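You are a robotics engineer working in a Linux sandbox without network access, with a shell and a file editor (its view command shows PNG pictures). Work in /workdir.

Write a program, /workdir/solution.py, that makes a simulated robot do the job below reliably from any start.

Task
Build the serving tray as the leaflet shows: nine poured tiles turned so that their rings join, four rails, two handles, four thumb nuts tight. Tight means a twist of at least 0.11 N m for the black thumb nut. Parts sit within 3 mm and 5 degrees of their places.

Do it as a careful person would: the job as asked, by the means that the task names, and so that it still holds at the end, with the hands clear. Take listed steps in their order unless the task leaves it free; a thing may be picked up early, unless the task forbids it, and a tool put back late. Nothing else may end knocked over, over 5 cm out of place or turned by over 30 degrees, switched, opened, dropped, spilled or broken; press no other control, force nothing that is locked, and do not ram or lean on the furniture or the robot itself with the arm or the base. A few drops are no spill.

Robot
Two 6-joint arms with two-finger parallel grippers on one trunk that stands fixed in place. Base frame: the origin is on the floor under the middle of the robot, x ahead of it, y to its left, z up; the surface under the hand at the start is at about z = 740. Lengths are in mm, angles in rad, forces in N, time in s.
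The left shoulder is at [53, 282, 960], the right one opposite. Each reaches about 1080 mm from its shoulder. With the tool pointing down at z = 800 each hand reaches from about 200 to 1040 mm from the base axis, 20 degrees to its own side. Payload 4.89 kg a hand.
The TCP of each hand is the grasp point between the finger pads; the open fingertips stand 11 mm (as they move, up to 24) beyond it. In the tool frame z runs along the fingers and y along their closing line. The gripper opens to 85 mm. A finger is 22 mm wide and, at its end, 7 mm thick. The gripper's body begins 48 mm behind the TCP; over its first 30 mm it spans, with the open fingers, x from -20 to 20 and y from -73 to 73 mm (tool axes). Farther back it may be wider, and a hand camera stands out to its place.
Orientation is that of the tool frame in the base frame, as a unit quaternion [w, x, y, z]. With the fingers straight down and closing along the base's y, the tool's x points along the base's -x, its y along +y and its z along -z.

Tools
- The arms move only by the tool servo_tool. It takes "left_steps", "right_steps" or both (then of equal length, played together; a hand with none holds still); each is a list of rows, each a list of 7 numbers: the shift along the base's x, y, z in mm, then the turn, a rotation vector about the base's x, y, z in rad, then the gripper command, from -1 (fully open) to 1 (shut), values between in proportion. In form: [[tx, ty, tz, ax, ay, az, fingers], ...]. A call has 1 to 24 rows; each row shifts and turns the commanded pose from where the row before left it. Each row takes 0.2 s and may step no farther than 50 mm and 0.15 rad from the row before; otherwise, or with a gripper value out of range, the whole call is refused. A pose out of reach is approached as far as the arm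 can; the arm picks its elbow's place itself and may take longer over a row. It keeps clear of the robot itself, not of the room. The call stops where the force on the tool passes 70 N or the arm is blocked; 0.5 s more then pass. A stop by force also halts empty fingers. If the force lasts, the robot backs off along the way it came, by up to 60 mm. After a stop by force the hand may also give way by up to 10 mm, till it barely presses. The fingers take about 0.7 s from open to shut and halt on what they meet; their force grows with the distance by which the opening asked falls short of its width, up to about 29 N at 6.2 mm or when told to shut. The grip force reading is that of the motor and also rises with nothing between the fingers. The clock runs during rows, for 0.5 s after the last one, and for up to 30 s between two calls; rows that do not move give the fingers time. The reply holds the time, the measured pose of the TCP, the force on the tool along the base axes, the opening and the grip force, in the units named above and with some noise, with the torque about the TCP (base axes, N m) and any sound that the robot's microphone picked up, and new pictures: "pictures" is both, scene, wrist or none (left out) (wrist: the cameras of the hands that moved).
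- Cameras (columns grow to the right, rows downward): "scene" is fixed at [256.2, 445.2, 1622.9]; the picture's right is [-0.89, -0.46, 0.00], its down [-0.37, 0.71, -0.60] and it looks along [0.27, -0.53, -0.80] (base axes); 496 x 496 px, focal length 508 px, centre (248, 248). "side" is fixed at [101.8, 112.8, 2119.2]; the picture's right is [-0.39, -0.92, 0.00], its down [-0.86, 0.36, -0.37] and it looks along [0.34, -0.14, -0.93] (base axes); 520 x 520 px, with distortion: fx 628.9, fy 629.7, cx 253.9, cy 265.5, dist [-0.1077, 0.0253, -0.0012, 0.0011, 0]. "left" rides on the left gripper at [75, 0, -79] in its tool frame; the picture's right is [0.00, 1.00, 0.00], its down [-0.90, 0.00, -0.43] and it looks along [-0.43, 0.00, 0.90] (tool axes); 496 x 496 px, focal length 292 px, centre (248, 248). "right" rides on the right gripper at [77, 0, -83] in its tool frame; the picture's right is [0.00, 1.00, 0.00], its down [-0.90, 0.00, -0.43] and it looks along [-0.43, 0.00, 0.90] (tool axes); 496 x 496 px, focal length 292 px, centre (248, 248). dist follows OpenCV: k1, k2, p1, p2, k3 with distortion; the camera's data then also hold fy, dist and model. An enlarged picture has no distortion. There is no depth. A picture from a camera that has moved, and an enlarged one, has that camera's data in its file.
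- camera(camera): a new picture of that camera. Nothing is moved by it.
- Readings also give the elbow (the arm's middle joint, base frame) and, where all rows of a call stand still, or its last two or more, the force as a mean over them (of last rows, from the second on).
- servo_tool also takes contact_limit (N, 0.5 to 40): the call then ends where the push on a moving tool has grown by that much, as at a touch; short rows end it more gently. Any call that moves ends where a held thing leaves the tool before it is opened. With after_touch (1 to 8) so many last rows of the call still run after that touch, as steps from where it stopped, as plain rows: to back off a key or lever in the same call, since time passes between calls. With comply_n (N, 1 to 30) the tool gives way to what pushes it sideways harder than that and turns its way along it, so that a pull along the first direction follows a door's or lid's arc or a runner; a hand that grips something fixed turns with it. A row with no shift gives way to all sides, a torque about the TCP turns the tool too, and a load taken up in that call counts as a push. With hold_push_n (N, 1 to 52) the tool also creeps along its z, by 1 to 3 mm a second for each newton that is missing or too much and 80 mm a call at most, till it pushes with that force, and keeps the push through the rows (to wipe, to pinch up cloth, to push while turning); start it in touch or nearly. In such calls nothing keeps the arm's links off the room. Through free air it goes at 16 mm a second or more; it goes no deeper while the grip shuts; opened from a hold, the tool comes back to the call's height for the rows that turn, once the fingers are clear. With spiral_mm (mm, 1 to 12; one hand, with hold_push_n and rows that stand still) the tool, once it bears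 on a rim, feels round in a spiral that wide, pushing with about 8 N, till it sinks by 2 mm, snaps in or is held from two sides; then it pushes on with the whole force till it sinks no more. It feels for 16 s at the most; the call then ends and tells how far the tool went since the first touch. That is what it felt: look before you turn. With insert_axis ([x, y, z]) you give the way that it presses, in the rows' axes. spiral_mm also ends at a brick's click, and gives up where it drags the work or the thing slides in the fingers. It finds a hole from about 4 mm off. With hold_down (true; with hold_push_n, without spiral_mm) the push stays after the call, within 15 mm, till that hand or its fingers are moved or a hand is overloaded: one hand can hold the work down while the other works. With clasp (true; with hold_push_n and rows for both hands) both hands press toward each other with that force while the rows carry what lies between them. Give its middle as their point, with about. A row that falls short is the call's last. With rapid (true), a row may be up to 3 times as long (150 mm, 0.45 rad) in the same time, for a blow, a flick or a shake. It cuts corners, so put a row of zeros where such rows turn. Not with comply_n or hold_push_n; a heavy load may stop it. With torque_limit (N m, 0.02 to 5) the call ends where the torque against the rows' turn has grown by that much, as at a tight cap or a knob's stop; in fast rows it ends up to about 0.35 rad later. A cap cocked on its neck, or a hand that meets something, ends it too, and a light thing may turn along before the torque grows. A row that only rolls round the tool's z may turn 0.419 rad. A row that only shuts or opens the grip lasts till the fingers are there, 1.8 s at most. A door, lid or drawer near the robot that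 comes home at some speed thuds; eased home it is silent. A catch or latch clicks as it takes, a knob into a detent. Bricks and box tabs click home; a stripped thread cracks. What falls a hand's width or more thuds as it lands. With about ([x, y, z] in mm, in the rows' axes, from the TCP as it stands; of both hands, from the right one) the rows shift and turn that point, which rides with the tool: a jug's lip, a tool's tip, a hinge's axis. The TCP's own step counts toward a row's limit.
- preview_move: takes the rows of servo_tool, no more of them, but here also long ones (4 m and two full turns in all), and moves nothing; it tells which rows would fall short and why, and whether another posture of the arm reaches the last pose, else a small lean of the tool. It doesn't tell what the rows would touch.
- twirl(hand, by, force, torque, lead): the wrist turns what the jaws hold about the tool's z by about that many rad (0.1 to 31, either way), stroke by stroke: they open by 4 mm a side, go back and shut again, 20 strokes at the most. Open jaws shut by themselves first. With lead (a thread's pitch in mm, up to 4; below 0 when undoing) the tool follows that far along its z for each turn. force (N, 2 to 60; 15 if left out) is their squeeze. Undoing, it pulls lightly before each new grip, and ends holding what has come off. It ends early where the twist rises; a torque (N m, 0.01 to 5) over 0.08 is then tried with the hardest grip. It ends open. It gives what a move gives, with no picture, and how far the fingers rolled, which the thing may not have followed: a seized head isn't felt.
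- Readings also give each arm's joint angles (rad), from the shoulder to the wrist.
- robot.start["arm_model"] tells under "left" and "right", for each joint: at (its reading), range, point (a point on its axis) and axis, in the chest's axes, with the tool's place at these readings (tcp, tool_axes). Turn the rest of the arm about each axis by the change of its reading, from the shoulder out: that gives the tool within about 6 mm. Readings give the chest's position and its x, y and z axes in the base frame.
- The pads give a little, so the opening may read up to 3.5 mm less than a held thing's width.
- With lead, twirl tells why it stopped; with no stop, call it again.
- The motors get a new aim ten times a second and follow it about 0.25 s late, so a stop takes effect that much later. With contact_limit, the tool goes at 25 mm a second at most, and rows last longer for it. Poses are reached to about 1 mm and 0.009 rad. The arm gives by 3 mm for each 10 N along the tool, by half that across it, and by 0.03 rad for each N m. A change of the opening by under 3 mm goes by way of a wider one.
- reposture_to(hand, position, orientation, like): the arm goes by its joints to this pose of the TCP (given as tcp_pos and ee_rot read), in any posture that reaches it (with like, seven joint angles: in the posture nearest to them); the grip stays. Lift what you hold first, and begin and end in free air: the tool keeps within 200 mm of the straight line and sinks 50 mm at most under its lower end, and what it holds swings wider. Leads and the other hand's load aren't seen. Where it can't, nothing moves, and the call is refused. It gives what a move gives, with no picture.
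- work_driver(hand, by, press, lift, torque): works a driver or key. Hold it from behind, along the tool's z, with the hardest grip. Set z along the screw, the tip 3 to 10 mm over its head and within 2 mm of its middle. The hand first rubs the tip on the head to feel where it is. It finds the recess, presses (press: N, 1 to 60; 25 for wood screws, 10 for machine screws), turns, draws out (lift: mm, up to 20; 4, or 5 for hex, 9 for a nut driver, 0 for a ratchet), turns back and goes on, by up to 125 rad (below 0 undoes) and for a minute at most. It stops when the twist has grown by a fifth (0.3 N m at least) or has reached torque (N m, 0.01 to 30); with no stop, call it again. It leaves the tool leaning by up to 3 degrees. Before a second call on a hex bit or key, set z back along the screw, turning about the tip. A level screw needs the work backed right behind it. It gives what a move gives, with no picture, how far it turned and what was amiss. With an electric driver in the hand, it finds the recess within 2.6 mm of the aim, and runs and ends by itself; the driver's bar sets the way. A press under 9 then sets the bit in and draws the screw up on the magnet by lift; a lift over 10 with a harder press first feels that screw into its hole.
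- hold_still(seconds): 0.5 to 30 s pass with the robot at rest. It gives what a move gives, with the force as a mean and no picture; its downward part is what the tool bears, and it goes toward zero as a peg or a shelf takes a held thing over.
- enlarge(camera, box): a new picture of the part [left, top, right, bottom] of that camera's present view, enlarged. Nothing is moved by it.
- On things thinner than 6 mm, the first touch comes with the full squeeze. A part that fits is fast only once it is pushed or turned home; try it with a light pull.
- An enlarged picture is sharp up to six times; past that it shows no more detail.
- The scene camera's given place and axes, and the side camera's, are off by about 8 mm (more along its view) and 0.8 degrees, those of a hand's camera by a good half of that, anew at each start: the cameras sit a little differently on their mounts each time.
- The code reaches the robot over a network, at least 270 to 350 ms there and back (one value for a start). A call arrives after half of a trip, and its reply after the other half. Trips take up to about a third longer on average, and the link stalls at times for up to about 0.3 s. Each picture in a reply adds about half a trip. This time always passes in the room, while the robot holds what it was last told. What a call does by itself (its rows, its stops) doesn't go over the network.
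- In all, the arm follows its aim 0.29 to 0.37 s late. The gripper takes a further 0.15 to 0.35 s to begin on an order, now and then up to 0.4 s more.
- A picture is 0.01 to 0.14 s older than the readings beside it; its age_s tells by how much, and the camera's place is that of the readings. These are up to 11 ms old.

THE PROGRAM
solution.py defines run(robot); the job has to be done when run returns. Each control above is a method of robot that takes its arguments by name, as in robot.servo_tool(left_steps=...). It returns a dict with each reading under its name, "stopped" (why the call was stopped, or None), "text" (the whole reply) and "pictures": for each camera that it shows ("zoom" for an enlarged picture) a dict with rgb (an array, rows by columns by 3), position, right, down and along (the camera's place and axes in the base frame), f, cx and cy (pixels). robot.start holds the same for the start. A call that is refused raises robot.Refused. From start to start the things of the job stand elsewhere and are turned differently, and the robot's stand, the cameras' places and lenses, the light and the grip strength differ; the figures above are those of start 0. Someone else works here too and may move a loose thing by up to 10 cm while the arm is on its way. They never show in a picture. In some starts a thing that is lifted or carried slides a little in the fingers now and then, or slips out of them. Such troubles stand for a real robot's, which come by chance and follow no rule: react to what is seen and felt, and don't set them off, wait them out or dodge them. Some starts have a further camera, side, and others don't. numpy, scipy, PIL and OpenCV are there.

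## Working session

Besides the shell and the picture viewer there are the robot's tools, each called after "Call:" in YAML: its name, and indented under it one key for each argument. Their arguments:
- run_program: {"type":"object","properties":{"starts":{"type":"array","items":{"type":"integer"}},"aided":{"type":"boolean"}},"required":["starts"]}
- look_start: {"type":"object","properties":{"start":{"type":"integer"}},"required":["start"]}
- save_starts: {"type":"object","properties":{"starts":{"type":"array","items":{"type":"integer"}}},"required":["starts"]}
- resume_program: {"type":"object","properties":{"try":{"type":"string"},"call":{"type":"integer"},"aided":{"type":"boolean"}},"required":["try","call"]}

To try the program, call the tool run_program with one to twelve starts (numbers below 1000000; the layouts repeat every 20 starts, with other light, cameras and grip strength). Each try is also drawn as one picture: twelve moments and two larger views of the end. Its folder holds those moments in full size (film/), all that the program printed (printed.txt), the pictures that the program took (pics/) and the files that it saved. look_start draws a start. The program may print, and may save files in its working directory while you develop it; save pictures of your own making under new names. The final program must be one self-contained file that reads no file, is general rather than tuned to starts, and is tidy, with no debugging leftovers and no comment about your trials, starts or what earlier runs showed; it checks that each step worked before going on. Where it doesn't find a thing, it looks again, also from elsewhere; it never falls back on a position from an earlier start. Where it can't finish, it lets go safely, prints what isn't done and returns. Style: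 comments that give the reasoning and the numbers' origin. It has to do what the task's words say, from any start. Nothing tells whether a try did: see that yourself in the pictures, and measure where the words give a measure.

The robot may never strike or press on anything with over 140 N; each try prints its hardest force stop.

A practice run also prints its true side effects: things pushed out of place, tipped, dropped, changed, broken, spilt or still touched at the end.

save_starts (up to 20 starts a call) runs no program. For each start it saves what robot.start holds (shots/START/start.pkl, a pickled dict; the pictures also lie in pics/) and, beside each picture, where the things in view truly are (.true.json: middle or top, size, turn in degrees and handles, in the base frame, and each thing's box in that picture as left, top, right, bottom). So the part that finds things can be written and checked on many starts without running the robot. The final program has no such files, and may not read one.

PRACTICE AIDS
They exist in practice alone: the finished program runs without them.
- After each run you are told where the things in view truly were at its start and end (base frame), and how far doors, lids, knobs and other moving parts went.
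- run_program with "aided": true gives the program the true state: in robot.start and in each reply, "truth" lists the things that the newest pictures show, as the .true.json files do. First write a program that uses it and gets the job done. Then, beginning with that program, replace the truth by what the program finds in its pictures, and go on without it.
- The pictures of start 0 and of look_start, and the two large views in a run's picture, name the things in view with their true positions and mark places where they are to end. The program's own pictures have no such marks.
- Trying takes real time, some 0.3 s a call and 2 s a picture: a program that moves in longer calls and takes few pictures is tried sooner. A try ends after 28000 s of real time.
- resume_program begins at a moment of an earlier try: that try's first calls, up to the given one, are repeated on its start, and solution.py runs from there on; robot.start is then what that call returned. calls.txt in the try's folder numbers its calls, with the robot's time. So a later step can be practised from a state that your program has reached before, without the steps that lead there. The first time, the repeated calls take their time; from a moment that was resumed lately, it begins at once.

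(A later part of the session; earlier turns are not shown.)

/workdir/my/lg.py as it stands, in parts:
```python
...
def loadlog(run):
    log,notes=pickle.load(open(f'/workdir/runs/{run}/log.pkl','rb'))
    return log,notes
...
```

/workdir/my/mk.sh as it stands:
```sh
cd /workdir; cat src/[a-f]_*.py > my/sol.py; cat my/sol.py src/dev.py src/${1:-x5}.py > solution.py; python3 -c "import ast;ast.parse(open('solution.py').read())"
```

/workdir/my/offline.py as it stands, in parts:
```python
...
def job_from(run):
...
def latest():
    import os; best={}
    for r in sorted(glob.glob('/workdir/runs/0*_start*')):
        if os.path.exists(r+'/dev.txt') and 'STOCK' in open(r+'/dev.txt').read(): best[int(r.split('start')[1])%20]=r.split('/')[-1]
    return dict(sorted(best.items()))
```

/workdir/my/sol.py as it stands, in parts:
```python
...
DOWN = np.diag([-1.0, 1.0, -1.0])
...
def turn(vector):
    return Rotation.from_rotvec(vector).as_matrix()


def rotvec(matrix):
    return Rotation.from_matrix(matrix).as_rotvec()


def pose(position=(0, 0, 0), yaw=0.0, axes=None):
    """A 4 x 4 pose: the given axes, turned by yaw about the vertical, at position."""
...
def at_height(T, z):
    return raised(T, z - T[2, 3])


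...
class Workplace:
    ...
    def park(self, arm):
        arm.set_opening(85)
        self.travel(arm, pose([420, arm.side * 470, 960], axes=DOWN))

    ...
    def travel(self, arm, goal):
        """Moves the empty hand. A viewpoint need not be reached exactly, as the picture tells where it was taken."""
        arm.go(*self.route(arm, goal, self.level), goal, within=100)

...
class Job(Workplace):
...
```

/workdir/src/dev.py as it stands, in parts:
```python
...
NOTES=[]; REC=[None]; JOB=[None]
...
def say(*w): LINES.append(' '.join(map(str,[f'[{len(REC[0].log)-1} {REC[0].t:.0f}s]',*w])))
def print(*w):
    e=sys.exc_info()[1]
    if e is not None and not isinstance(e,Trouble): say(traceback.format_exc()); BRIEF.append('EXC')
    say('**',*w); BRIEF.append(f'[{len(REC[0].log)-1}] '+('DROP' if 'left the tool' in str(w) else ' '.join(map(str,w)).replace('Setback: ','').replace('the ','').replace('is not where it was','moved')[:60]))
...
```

```bash
cd /workdir; python3 my/show.py 4 400 036_start327:70,75,77 036_start330:906-924; cat src/c_table.py; awk -F'[[ ]' '$2>=893 && $2<=910' runs/036_start330/dev.txt | cut -c1-170; python3 - <<'E'
import sys; sys.path.insert(0,'/workdir/my')
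from offline import *
log,_=loadlog('036_start330')
for i in range(898,908): 
    t=log[i][2].get('text',''); print(i,[l for l in t.split('\n') if 'sound' in l or 'thud' in l])
E
```

```text
# ---------------------------------------------------------------- what stands in the way

class Table:
    """A map of the table: where it is bare, the leaflets and the wall behind, and other people's things."""

    STEP = 3.0  # mm a cell
    CLUTTER = 60.0  # the height allowed for any unknown thing on the table
    LEVELS = 12.0 * np.arange(5)  # at which such things are mapped: the next kit's dial overhangs at 46 mm
    # A leaflet's stand and the wall, as triangulated from the hand cameras' pictures:
    WALL = 195.0  # from the leaflets' foot to the wall
    LEAN = np.radians(30)  # from upright
    BOARD_TOP = 270.0

    def __init__(self, z):
        self.z = z
        self.points = plane_points(pose([660, 0, z]), 510, 690, self.STEP)
        self.x, self.y = self.points[:, 0, 0], self.points[0, :, 1]
        self.seen, self.grey, self.bare, self.paper, self.ours = np.zeros((5, *self.points.shape[:2]), bool)
        self.foot = self.left = self.right = self.front = None
        self.boards = np.zeros(len(self.y), bool)
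        self.looks, self.clutter, self.outline = [], None, None

    def add(self, view):
        tones = view.sample(self.points, cv2.GaussianBlur(view.tones, (0, 0), 1.2))
        # Against the table, paper is about 0.15 bluer than red; the table itself varies by 0.05.
        cool = tones[..., 1] - tones[..., 0]
        grey = (np.abs(cool) < 0.075) & (np.abs(tones[..., 0]) < 0.06)
        grey |= (view.sample(self.points).max(-1) > 250) & (np.abs(cool) < 0.14)
        self.seen |= np.isfinite(cool)
        self.grey |= grey
        # Black things have the table's hue too. Of the shadows, only that of a leaflet is as dark.
        bare = grey & (tones[..., 2] > -0.4)
        self.bare |= bare
        self.looks.append((view.eye, np.isfinite(cool), bare))
        self.paper |= (cool > 0.09) & (cool < 0.3) & (tones[..., 2] > -0.3)

    def find_foot(self, behind):
        """Finds the line, behind that x, on which the leaflets stand: beyond it much more of the width is paper."""
        # Edges on the next table may be grey too, but only in thin lines.
        columns = cv2.morphologyEx(np.uint8(self.grey.sum(0) * self.STEP > 150), cv2.MORPH_OPEN, np.ones((15, 1)))
        self.right, self.left = self.y[columns.nonzero()[0][[0, -1]]]
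        width = (self.paper & ~self.grey)[:, self.y < self.left].sum(1) * self.STEP
        rise = np.convolve(width, np.r_[np.ones(4), -np.ones(4)] / 4, "same") * (self.x > behind)
        # The wall behind gives a second such rise.
        first = np.argmax(rise > max(120, 0.4 * rise.max()))
        if first:
            self.foot = self.x[first + np.argmax(rise[first:first + 5])] - self.STEP

    def claim(self, *parts):
        """Takes what shows at these parts' places to be the job's own, and works out the obstacles anew."""
        for part in parts:
            self.ours |= part.kind.covers(apply(inverse(part.T), self.points), 10)
        self.front = self.x[(self.bare.sum(1) * self.STEP > 300).nonzero()[0].min()]
        # A leaflet's margins are all paper; of a tile beside it, under 40 % passes for paper, and none of its shadow.
        back = (self.x > self.foot + 10) & (self.x < self.foot + 150)
        boards = (self.paper & ~self.grey)[back].sum(0) > 0.6 * self.seen[back].sum(0)
        boards = cv2.morphologyEx(np.uint8(boards & (self.y < self.left)), cv2.MORPH_OPEN, np.ones((5, 1)))
        # The print leaves gaps, which are filled up to 200 mm; the leaflets stand 270 mm and more apart.
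        self.boards = cv2.morphologyEx(boards, cv2.MORPH_CLOSE, np.ones((67, 1))).ravel() > 0
        unknown = ~self.ours & (self.y < self.left - 10)
        unknown &= ((self.x > self.front + 10) & (self.x < self.foot - 10))[:, None]
        layers = []
        for height in self.LEVELS:
            # A point is free if any camera saw bare table through it.
            ends = [map_coordinates(np.int8(seen & unknown) - 2 * np.int8(bare),
                                    self.cell(along_ray(eye, self.points + height * UP, self.z)), order=0)
                    for eye, seen, bare in self.looks]
            taken = (np.max(ends, 0) > 0) & (np.min(ends, 0) >= 0)
            taken &= layers[0] < height if layers else True
            taken = cv2.morphologyEx(np.uint8(taken), cv2.MORPH_OPEN, np.ones((5, 5)))
            taken[:, self.y > self.left + 70] = 1
            layers.append(cv2.distanceTransform(1 - taken, cv2.DIST_L2, 5) * self.STEP - self.STEP / 2)
        self.clutter, self.outline = np.array(layers), np.min(layers, 0)

    def cell(self, points):
        return [(points[..., 0] - self.x[0]) / self.STEP, (points[..., 1] - self.y[0]) / self.STEP]

    def beside_boards(self, y):
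        return np.abs(np.subtract.outer(y, self.y[self.boards])).min(-1, initial=999) - self.STEP

    def gap_to_tall(self, points):
        """Least distance from the points to the leaflets, taken as solid wedges, and to the wall."""
        depth, height = points[:, 0] - self.foot, points[:, 2] - self.z
        to_board = np.maximum.reduce([height * np.sin(self.LEAN) - depth * np.cos(self.LEAN),
                                      height - self.BOARD_TOP, self.beside_boards(points[:, 1])])
        return min(to_board.min(), self.WALL - depth.max())

    def beside_clutter(self, points):
        """How far the points are from other people's things, as seen from straight above."""
        return map_coordinates(self.outline, self.cell(points), order=1, mode="nearest")

    def gaps_to_clutter(self, points):
        """How far they are from these things at their own heights."""
        height = points[..., 2] - self.z
        beside = map_coordinates(self.clutter, [height / self.LEVELS[1], *self.cell(points)], order=1, mode="nearest")
        return np.maximum(beside, height - self.CLUTTER)

    def hides(self, eye, points):
        """Whether these things may be in the line of sight to each point."""
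        heights = [np.maximum(self.z + level, points[..., 2:]) for level in self.LEVELS]
        return np.any([self.gaps_to_clutter(along_ray(eye, points, z)) < 0 for z in heights], 0)

    def covered(self, view):
        """The pixels that may show these things."""
        pixels = np.moveaxis(np.indices(view.rgb.shape[:2])[::-1], 0, -1)
        return self.hides(view.eye, view.on_plane(pixels, np.eye(4), self.z))

    def holds(self, points):
        """Whether a part could lie there, so that it is not a printed one or a thing on the next table."""
        x, y = points[..., 0], points[..., 1]
        on_board = (x > self.foot) & (np.interp(y, self.y, self.boards) > 0)
        return (self.front < x) & (x < self.foot + self.WALL) & (self.right < y) & (y < self.left) & ~on_board

    def is_open(self, points):
        """Whether, besides, the table was seen there with nothing on it but the job's own things."""
        seen = map_coordinates(self.seen, self.cell(points), order=0)
        return self.holds(points) & seen & (self.beside_clutter(points) > 8)

    def is_free(self, points, margin):
        """Whether the points lie on table that was seen, that far from its edges and from other people's things."""
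        x, y = points[:, 0], points[:, 1]
        return (self.front + margin < x.min() and x.max() < self.foot - margin and y.max() < self.left - margin
                and map_coordinates(self.seen, self.cell(points), order=0).all()
                and self.beside_clutter(points).min() > margin)
[894 2528s]     rim pick thumb nut [0.6 0.5 0. ] [ 0.  -0.  -0.7] g0.72 like 0.89
[894 2528s]     rim pick under [0.7 0.4 0. ] [ 0.  -0.  -0.6] g0.41 
[894 2528s]     shares pick thumb nut [0.97 0.03 0.07]
[894 2528s]     shares pick thumb nut [0.97 0.03 0.07]
[896 2532s]     move close_on free off [0.  0.3 0.3] F [-0.13  0.08  0.04] M [-0.02  0.01  0.02] w 36.3
[897 2534s]     picked w 23.2 [ 0.32  0.   26.28]
[899 2542s] INJECT drop thumb nut f 0.99 roll 0.0 bottom 58
[902 2548s] ** Setback: injected.
[902 2548s]   RECOVER
[903 2550s]     move free_hand free off [-0.4  0.8  0.2] F [-0.06  0.02  0.37] M [-0.02  0.    0.  ] w 0.1
[906 2557s]     climb look_at_base base [-0.  0.  0.] [-0. -0.  0.] 0.84
[906 2557s]     rim look_at_base tray [-0.3  0.3  0. ] [-0.   0.   0.1] g0.99 
[906 2557s]   SEARCH
[908 2561s]     patches []
[910 2565s]     patches [([479.0, 182.0], 0.43)]
[910 2565s]   EXAMINE
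898 []
899 []
900 []
901 ['heard: thud']
902 []
903 []
904 []
905 []
906 []
907 []
```

View /workdir/my/o.png

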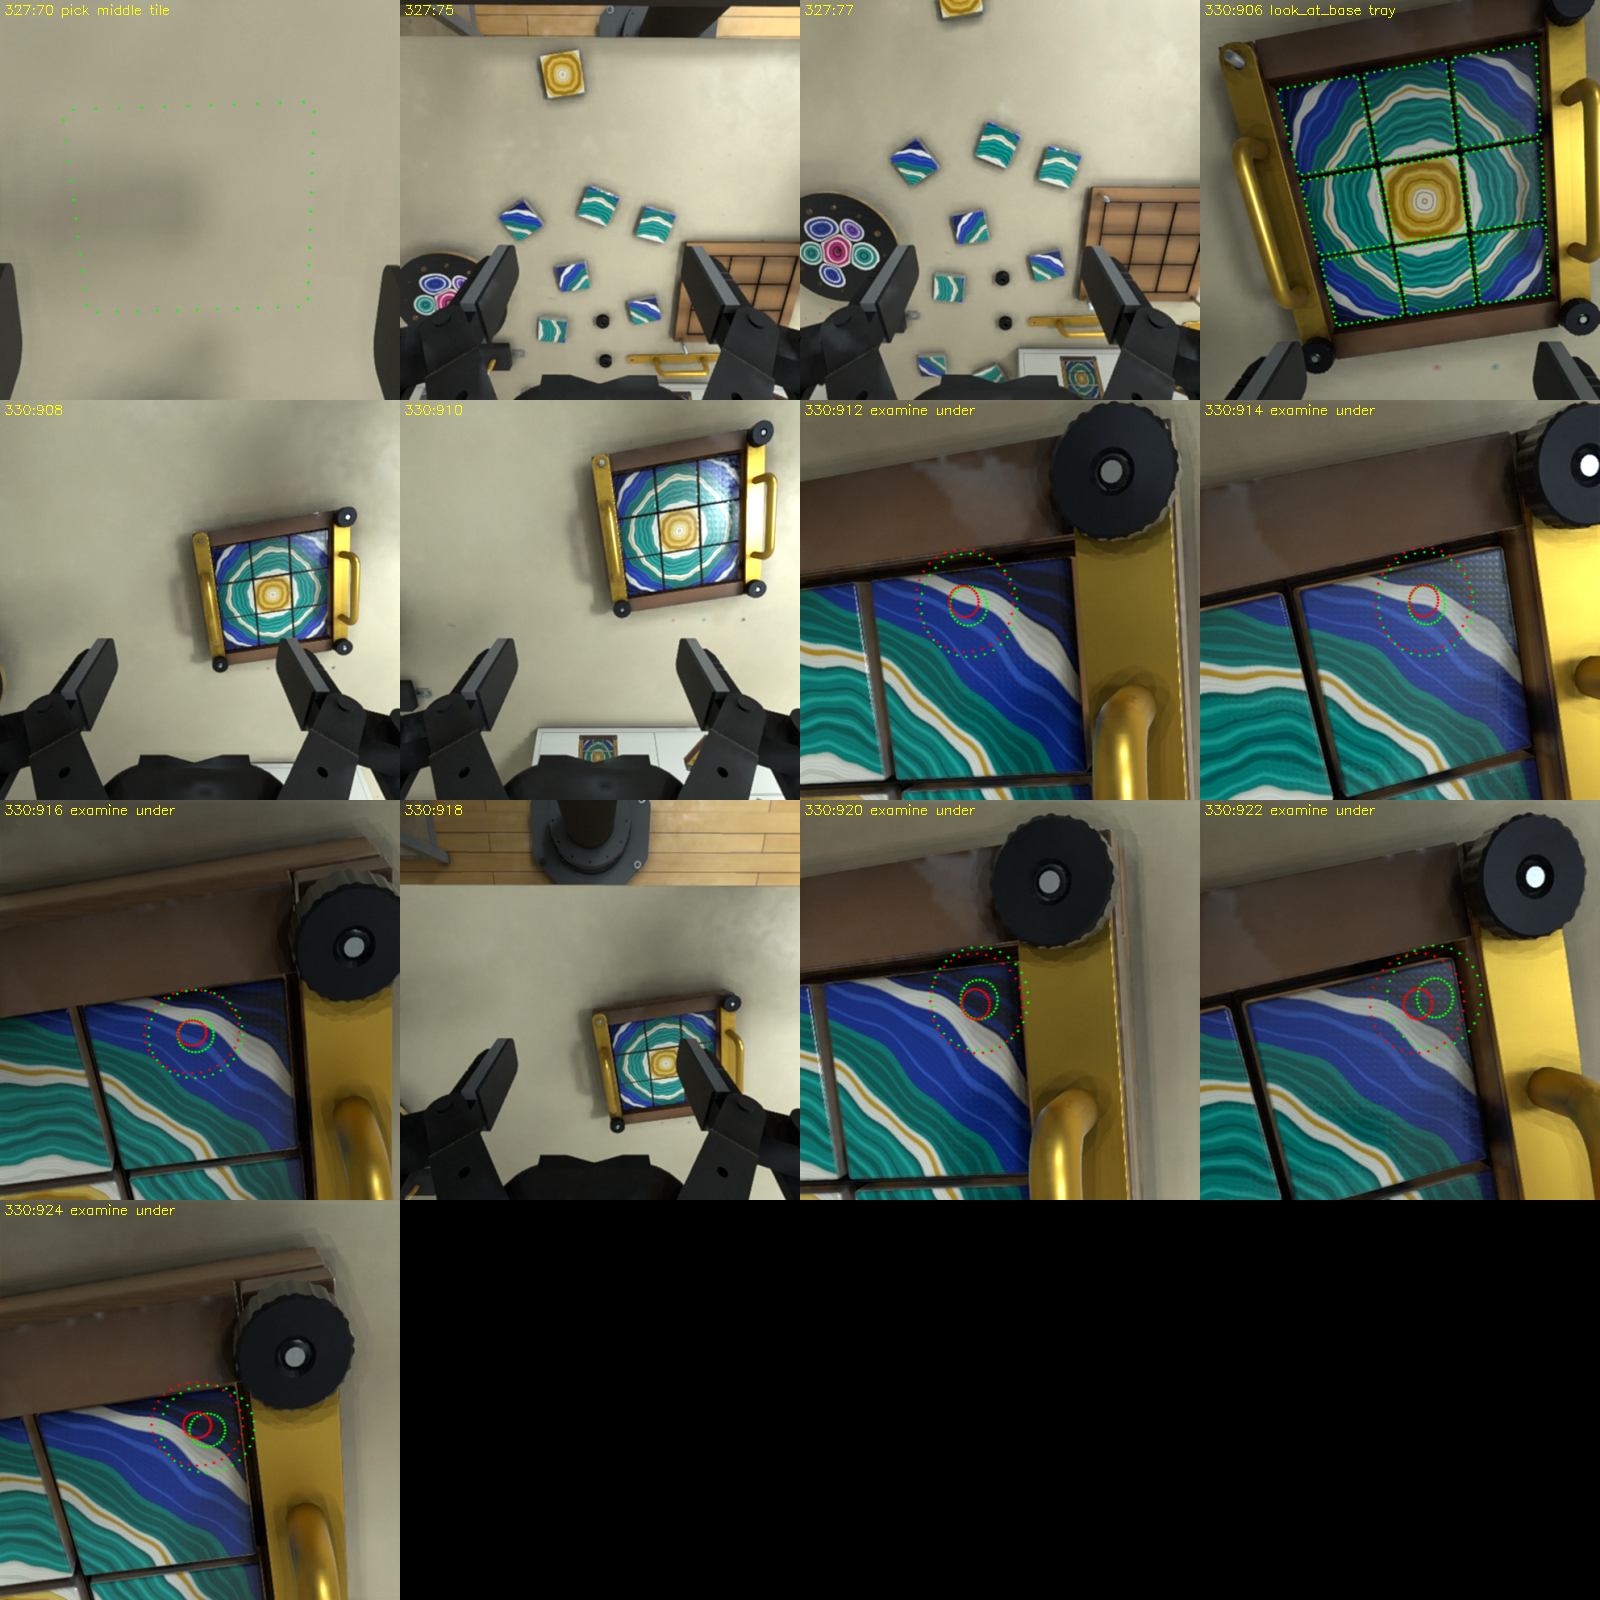

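```bash
cd /workdir; python3 - <<'E'
import sys; sys.path.insert(0,'/workdir/my')
from offline import *
log,_=loadlog('036_start327')
print(log[0][2]['arm_model']['right'])
for k,r in latest().items():
    j=job_from(r); p=sorted(j.loose,key=lambda p:p.T[0,3])[:4]
    print(k,'front',j.table.front,[(q.kind.name[:4],*q.T[:2,3].round().astype(int).tolist()) for q in p if q.T[0,3]<410])
E
cat > src/x14.py <<'E'
# dev: how near to the trunk the hands get
def experiment(robot):
    job=JOB[0]=Job(robot)
    for a in job.arms: job.park(a)
    arm=job.arms[1]
    for y in (-420,-340,-270,-200,-120,0,120,240,300):
        job.travel(arm,pose([380,y,860],axes=DOWN))
        for yaw in (0,1.57,-1.57):
            for x in (290,260,230,200):
                rows=[[0,0,0,0,0,yaw,-1],[x-380,0,0,0,0,0,-1],[0,0,-95,0,0,0,-1],[0,0,230,0,0,0,-1]]
                try: t=robot.preview_move(right_steps=rows)['text']
                except Exception as e: t=repr(e)
                say(y,yaw,x,t.replace('\n',' ')[:400])
E
sh my/mk.sh x14
```

```text
{'at': [0.14783, 0.00332, 0.0, 1.80851, 1.81183, 1.5708, 0.14783], 'range': [[-2.96706, 2.96706], [-1.65806, 1.95477], [0.0, 0.0], [0.03491, 2.86234], [-1.15192, 4.76475], [-2.96706, 2.96706], [-3.05433, 3.05433]], 'point': [[60.0, -420.0, 0.0], [39.7, -283.5, 0.0], [39.7, -283.5, 0.0], [60.4, -412.9, 425.0], [436.9, -356.8, 331.4], [418.2, -231.2, 331.4], [517.1, -216.5, 231.4]], 'axis': [[0.0, 0.0, 1.0], [-0.1473, 0.9891, 0.0], [0.0, 0.0, 0.0], [-0.1473, 0.9891, 0.0], [0.1473, -0.9891, 0.0], [-0.9891, -0.1473, 0.0], [0.0, 0.0, -1.0]], 'slides': [False, False, False, False, False, False, False], 'tcp': [517.1, -216.5, 89.4], 'tool_axes': [[-1.0, 0.0, 0.0], [0.0, 1.0, 0.0], [0.0, 0.0, -1.0]]}
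0 front 207.0 [('corn', 384, -268)]
1 front 204.0 [('edge', 394, -88), ('corn', 394, 46)]
2 front 252.0 []
3 front 207.0 [('corn', 367, -135), ('edge', 377, 23)]
4 front 252.0 [('edge', 355, -320)]
5 front 300.0 []
6 front 300.0 []
7 front 207.0 [('midd', 329, -218)]
8 front 210.0 [('edge', 362, -367), ('midd', 379, -253)]
9 front 210.0 [('corn', 358, -143), ('edge', 373, -284)]
10 front 300.0 []
11 front 249.0 [('midd', 404, -104)]
12 front 249.0 []
13 front 207.0 [('edge', 398, 77), ('corn', 407, -211)]
14 front 252.0 [('edge', 386, -255)]
15 front 300.0 []
16 front 210.0 [('corn', 389, -113)]
17 front 300.0 []
18 front 207.0 [('midd', 325, -240), ('edge', 351, -90)]
19 front 252.0 [('corn', 368, -121)]
```

Call:
run_program:
  starts: [327]

```text
start 327: the program ran to its end; ended at 75 s after 119 calls; force stops 0; side effects: none; picture: runs/037_start327/film.png
truly, at the start (base frame, mm): 
truly, at the end (base frame, mm): 
left to do: 19 |
```

```bash
cd /workdir; cut -d']' -f2- runs/037_start327/dev.txt | cut -c1-230 | awk '{k=$0; sub(/^ [^ ]+ [^ ]+ [^ ]+ /,"",k); if(k!=p) printf "\n%s | ", k; printf "(%s %s %s) ", $1,$2,$3; p=k}'
```

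```text
right hand would fall short: row 3, 4 (row 3: the arm would meet the robot's body; short by 80.0 mm and 0.0 rad; another posture of the arm reaches the last pose) | (-420 0 290) 
right hand would fall short: row 2, 3, 4 (row 2: the arm would meet the robot's body; short by 11.0 mm and 0.0 rad; another posture of the arm reaches the last pose) | (-420 0 260) 
right hand would fall short: row 2, 3, 4 (row 2: the arm would meet the robot's body; short by 42.0 mm and 0.0 rad; no clear posture reaches the last pose from here; it does with the tool turned by [-0.262, 0.0, 0.0] r | (-420 0 230) 
right hand would fall short: row 2, 3, 4 (row 2: the arm would meet the robot's body; short by 72.0 mm and 0.0 rad; no clear posture reaches the last pose from here; it does with the tool turned by [-0.192, 0.192, 0.0] | (-420 0 200) 
right hand would fall short: row 3, 4 (row 3: the arm would meet the robot's body; short by 80.0 mm and 0.0 rad; another posture of the arm reaches the last pose) | (-420 1.57 290) 
right hand would fall short: row 2, 3, 4 (row 2: the arm would meet the robot's body; short by 10.0 mm and 0.0 rad; another posture of the arm reaches the last pose) | (-420 1.57 260) 
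right hand would fall short: row 2, 3, 4 (row 2: the arm would meet the robot's body; short by 40.0 mm and 0.0 rad; no clear posture reaches the last pose from here; it does with the tool turned by [-0.262, 0.0, 0.0 | (-420 1.57 230) 
right hand would fall short: row 2, 3, 4 (row 2: the arm would meet the robot's body; short by 70.0 mm and 0.0 rad; no clear posture reaches the last pose from here; it does with the tool turned by [-0.367, 0.367, 0 | (-420 1.57 200) 
right hand would fall short: row 3, 4 (row 3: the arm would meet the robot's body; short by 80.0 mm and 0.0 rad; another posture of the arm reaches the last pose) | (-420 -1.57 290) 
right hand would fall short: row 2, 3, 4 (row 2: the arm would meet the robot's body; short by 10.0 mm and 0.0 rad; another posture of the arm reaches the last pose) | (-420 -1.57 260) 
right hand would fall short: row 2, 3, 4 (row 2: the arm would meet the robot's body; short by 40.0 mm and 0.0 rad; no clear posture reaches the last pose from here; it does with the tool turned by [0.0, 0.262, 0.0 | (-420 -1.57 230) 
right hand would fall short: row 2, 3, 4 (row 2: the arm would meet the robot's body; short by 70.0 mm and 0.0 rad; no clear posture reaches the last pose from here; it does with the tool turned by [0.0, 0.524, 0.0 | (-420 -1.57 200) 
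right hand would fall short: row 3, 4 (row 3: the arm would meet the robot's body; short by 65.0 mm and 0.0 rad; another posture of the arm reaches the last pose) | (-340 0 290) 
right hand would fall short: row 2, 3, 4 (row 2: the arm would meet the robot's body; short by 12.0 mm and 0.0 rad; another posture of the arm reaches the last pose) | (-340 0 260) 
right hand would fall short: row 2, 3, 4 (row 2: the arm would meet the robot's body; short by 42.0 mm and 0.0 rad; another posture of the arm reaches the last pose) | (-340 0 230) 
right hand would fall short: row 2, 3, 4 (row 2: the arm would meet the robot's body; short by 73.0 mm and 0.0 rad; no clear posture reaches the last pose from here; it does with the tool turned by [-0.262, 0.0, 0.0] r | (-340 0 200) 
right hand would fall short: row 3, 4 (row 3: the arm would meet the robot's body; short by 64.0 mm and 0.0 rad; another posture of the arm reaches the last pose) | (-340 1.57 290) 
right hand would fall short: row 3, 4 (row 3: the arm would meet the robot's body; short by 91.0 mm and 0.0 rad; another posture of the arm reaches the last pose) | (-340 1.57 260) 
right hand would fall short: row 2, 3, 4 (row 2: the arm would meet the robot's body; short by 23.0 mm and 0.0 rad; no clear posture reaches the last pose from here; it does with the tool turned by [-0.192, -0.192,  | (-340 1.57 230) 
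right hand would fall short: row 2, 3, 4 (row 2: the arm would meet the robot's body; short by 53.0 mm and 0.0 rad; no clear posture reaches the last pose from here; it does with the tool turned by [-0.262, 0.0, 0.0 | (-340 1.57 200) 
right hand would fall short: row 3, 4 (row 3: the arm would meet the robot's body; short by 64.0 mm and 0.0 rad; another posture of the arm reaches the last pose) | (-340 -1.57 290) 
right hand would fall short: row 3, 4 (row 3: the arm would meet the robot's body; short by 91.0 mm and 0.0 rad; another posture of the arm reaches the last pose) | (-340 -1.57 260) 
right hand would fall short: row 2, 3, 4 (row 2: the arm would meet the robot's body; short by 23.0 mm and 0.0 rad; no clear posture reaches the last pose from here; it does with the tool turned by [0.0, 0.262, 0.0 | (-340 -1.57 230) 
right hand would fall short: row 2, 3, 4 (row 2: the arm would meet the robot's body; short by 53.0 mm and 0.0 rad; no clear posture reaches the last pose from here; it does with the tool turned by [-0.262, 0.0, 0. | (-340 -1.57 200) 
every row is in reach | (-270 0 290) 
right hand would fall short: row 3, 4 (row 3: the arm would meet the robot's body; short by 60.0 mm and 0.0 rad; another posture of the arm reaches the last pose) | (-270 0 260) 
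right hand would fall short: row 2, 3, 4 (row 2: the arm would meet the robot's body; short by 3.0 mm and 0.0 rad; another posture of the arm reaches the last pose) | (-270 0 230) 
right hand would fall short: row 2, 3, 4 (row 2: the arm would meet the robot's body; short by 34.0 mm and 0.0 rad; another posture of the arm reaches the last pose) | (-270 0 200) 
every row is in reach | (-270 1.57 290) 
right hand would fall short: row 3, 4 (row 3: the arm would meet the robot's body; short by 56.0 mm and 0.0 rad; another posture of the arm reaches the last pose) | (-270 1.57 260) 
right hand would fall short: row 3, 4 (row 3: the arm would meet the robot's body; short by 82.0 mm and 0.0 rad; another posture of the arm reaches the last pose) | (-270 1.57 230) 
right hand would fall short: row 2, 3, 4 (row 2: the arm would meet the robot's body; short by 6.0 mm and 0.0 rad; another posture of the arm reaches the last pose) | (-270 1.57 200) 
every row is in reach | (-270 -1.57 290) 
right hand would fall short: row 3, 4 (row 3: the arm would meet the robot's body; short by 56.0 mm and 0.0 rad; another posture of the arm reaches the last pose) | (-270 -1.57 260) 
right hand would fall short: row 3, 4 (row 3: the arm would meet the robot's body; short by 82.0 mm and 0.0 rad; another posture of the arm reaches the last pose) | (-270 -1.57 230) 
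right hand would fall short: row 2, 3, 4 (row 2: the arm would meet the robot's body; short by 6.0 mm and 0.0 rad; another posture of the arm reaches the last pose) | (-270 -1.57 200) 
every row is in reach | (-200 0 290) (-200 0 260) (-200 0 230) 
right hand would fall short: row 3 (row 3: the arm would meet the robot's body; short by 43.0 mm and 0.0 rad; another posture of the arm reaches the last pose) | (-200 0 200) 
every row is in reach | (-200 1.57 290) (-200 1.57 260) (-200 1.57 230) 
right hand would fall short: row 3 (row 3: the arm would meet the robot's body; short by 46.0 mm and 0.0 rad; another posture of the arm reaches the last pose) | (-200 1.57 200) 
every row is in reach | (-200 -1.57 290) (-200 -1.57 260) 
right hand would fall short: row 3 (row 3: the arm would meet the robot's body; short by 3.0 mm and 0.0 rad; another posture of the arm reaches the last pose) | (-200 -1.57 230) 
right hand would fall short: row 3 (row 3: the arm would meet the robot's body; short by 46.0 mm and 0.0 rad; another posture of the arm reaches the last pose) | (-200 -1.57 200) 
every row is in reach | (-120 0 290) (-120 0 260) (-120 0 230) (-120 0 200) (-120 1.57 290) (-120 1.57 260) (-120 1.57 230) 
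right hand would fall short: row 3 (row 3: the arm would meet the robot's body; short by 46.0 mm and 0.0 rad; another posture of the arm reaches the last pose) | (-120 1.57 200) 
every row is in reach | (-120 -1.57 290) (-120 -1.57 260) (-120 -1.57 230) 
right hand would fall short: row 3 (row 3: the arm would meet the robot's body; short by 46.0 mm and 0.0 rad; another posture of the arm reaches the last pose) | (-120 -1.57 200) 
every row is in reach | (0 0 290) (0 0 260) (0 0 230) (0 0 200) (0 1.57 290) (0 1.57 260) (0 1.57 230) 
right hand would fall short: row 3 (row 3: the arm would meet the robot's body; short by 46.0 mm and 0.0 rad; another posture of the arm reaches the last pose) | (0 1.57 200) 
every row is in reach | (0 -1.57 290) (0 -1.57 260) (0 -1.57 230) 
right hand would fall short: row 3 (row 3: the arm would meet the robot's body; short by 46.0 mm and 0.0 rad; another posture of the arm reaches the last pose) | (0 -1.57 200) 
every row is in reach | (120 0 290) (120 0 260) (120 0 230) (120 0 200) (120 1.57 290) (120 1.57 260) (120 1.57 230) 
right hand would fall short: row 3 (row 3: the arm would meet the robot's body; short by 46.0 mm and 0.0 rad; another posture of the arm reaches the last pose) | (120 1.57 200) 
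every row is in reach | (120 -1.57 290) (120 -1.57 260) (120 -1.57 230) 
right hand would fall short: row 3 (row 3: the arm would meet the robot's body; short by 46.0 mm and 0.0 rad; another posture of the arm reaches the last pose) | (120 -1.57 200) 
right hand would fall short: row 3, 4 (row 3: the arm would meet the other arm; short by 89.0 mm and 0.0 rad; another posture of the arm reaches the last pose) | (240 0 290) 
right hand would fall short: row 2, 3, 4 (row 2: the arm would meet the other arm; short by 32.0 mm and 0.0 rad; another posture of the arm reaches the last pose) | (240 0 260) 
right hand would fall short: row 2, 3, 4 (row 2: the arm would meet the other arm; short by 63.0 mm and 0.0 rad; another posture of the arm reaches the last pose) | (240 0 230) 
right hand would fall short: row 2, 3, 4 (row 2: the arm would meet the other arm; short by 92.0 mm and 0.0 rad; no clear posture reaches the last pose from here) | (240 0 200) 
every row is in reach | (240 1.57 290) 
right hand would fall short: row 2, 4 (row 2: the arm would meet the other arm; short by 4.0 mm and 0.0 rad; another posture of the arm reaches the last pose) | (240 1.57 260) 
right hand would fall short: row 2, 3, 4 (row 2: the arm would meet the other arm; short by 34.0 mm and 0.0 rad; no clear posture reaches the last pose from here) | (240 1.57 230) 
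right hand would fall short: row 2, 3, 4 (row 2: the arm would meet the other arm; short by 63.0 mm and 0.0 rad; no clear posture reaches the last pose from here) | (240 1.57 200) 
every row is in reach | (240 -1.57 290) 
right hand would fall short: row 2, 4 (row 2: the arm would meet the other arm; short by 4.0 mm and 0.0 rad; another posture of the arm reaches the last pose) | (240 -1.57 260) 
right hand would fall short: row 2, 3, 4 (row 2: the arm would meet the other arm; short by 34.0 mm and 0.0 rad; no clear posture reaches the last pose from here) | (240 -1.57 230) 
right hand would fall short: row 2, 3, 4 (row 2: the arm would meet the other arm; short by 63.0 mm and 0.0 rad; no clear posture reaches the last pose from here) | (240 -1.57 200) 
right hand would fall short: row 2, 3, 4 (row 2: the arm would meet the other arm; short by 20.0 mm and 0.0 rad; another posture of the arm reaches the last pose) | (300 0 290) 
right hand would fall short: row 2, 3, 4 (row 2: the arm would meet the other arm; short by 50.0 mm and 0.0 rad; another posture of the arm reaches the last pose) | (300 0 260) 
right hand would fall short: row 2, 3, 4 (row 2: the arm would meet the other arm; short by 79.0 mm and 0.0 rad; no clear posture reaches the last pose from here; it does with the tool turned by [0.0, 0.262, 0.0] rad ab | (300 0 230) 
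right hand would fall short: row 2, 3, 4 (row 2: the arm would meet the other arm; short by 110.0 mm and 0.0 rad; no clear posture reaches the last pose from here) | (300 0 200) 
every row is in reach | (300 1.57 290) 
right hand would fall short: row 2, 3, 4 (row 2: the arm would meet the other arm; short by 21.0 mm and 0.0 rad; no clear posture reaches the last pose from here; it does with the tool turned by [0.0, 0.262, 0.0] rad | (300 1.57 260) 
right hand would fall short: row 2, 3, 4 (row 2: the arm would meet the other arm; short by 51.0 mm and 0.0 rad; no clear posture reaches the last pose from here) | (300 1.57 230) 
right hand would fall short: row 2, 3, 4 (row 2: the arm would meet the other arm; short by 81.0 mm and 0.0 rad; no clear posture reaches the last pose from here) | (300 1.57 200) 
every row is in reach | (300 -1.57 290) 
right hand would fall short: row 2, 3, 4 (row 2: the arm would meet the other arm; short by 21.0 mm and 0.0 rad; no clear posture reaches the last pose from here; it does with the tool turned by [0.0, 0.262, 0.0] ra | (300 -1.57 260) 
right hand would fall short: row 2, 3, 4 (row 2: the arm would meet the other arm; short by 51.0 mm and 0.0 rad; no clear posture reaches the last pose from here) | (300 -1.57 230) 
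right hand would fall short: row 2, 3, 4 (row 2: the arm would meet the other arm; short by 81.0 mm and 0.0 rad; no clear posture reaches the last pose from here) | (300 -1.57 200) 
```

```bash
cd /workdir; cat > src/x14.py <<'E'
# dev: how near to the trunk the hands get
def experiment(robot):
    job=JOB[0]=Job(robot)
    for a in job.arms: job.park(a)
    rng=np.random.default_rng(int(abs(robot.start['left_tcp_pos'][1])*10))
    for arm in job.arms:
        job.travel(arm,pose([450,arm.side*150,860],axes=DOWN))
        for i in range(220):
            yaw=rng.uniform(-2.4,2.4)*(i%3>0)
            if i%3==0: axes=turn([0,rng.choice([.15,0,-.25,-.45]),0])@turn([rng.choice([0,.3,-.3]),0,0])@DOWN; z=rng.uniform(830,1050)
            else: axes=turn([0,rng.choice([0,0,.25,-.25,.5,-.5,.75,-.75]),0])@DOWN; z=rng.uniform(760,800)
            T=pose([rng.uniform(190,370),arm.side*rng.uniform(-300,520),z],yaw,axes)
            path=[arm.aim,pose(arm.aim[:3,3],yaw,DOWN),at_height(T,max(z,860)),T]
            rows=[[*map(float,(b-a)[:3,3]),*map(float,rotvec(b[:3,:3]@a[:3,:3].T)),-1] for a,b in zip(path,path[1:])]
            try: t=robot.preview_move(**{arm.name+'_steps':rows})['text']
            except Exception as e: t=repr(e)
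            NOTES.append(dict(tag='reach',side=arm.side,root=arm.root,T=T,text=t))
        job.park(arm)
E
sh my/mk.sh x14
```

```text
(no output)
```

Call:
run_program:
  starts: [327,328,318,304]

```text
start 327: the program ran to its end; ended at 194 s after 446 calls; force stops 0; side effects: none; picture: runs/038_start327/film.png
truly, at the start (base frame, mm): 
truly, at the end (base frame, mm): 
left to do: 19 |

start 328: the program ran to its end; ended at 157 s after 446 calls; force stops 0; side effects: none; picture: runs/038_start328/film.png
truly, at the start (base frame, mm): 
truly, at the end (base frame, mm): 
left to do: 19 |

start 318: the program ran to its end; ended at 195 s after 446 calls; force stops 0; side effects: none; picture: runs/038_start318/film.png
truly, at the start (base frame, mm): 
truly, at the end (base frame, mm): 
left to do: 19 |

start 304: the program ran to its end; ended at 198 s after 446 calls; force stops 0; side effects: none; picture: runs/038_start304/film.png
truly, at the start (base frame, mm): 
truly, at the end (base frame, mm): 
left to do: 19 |
```

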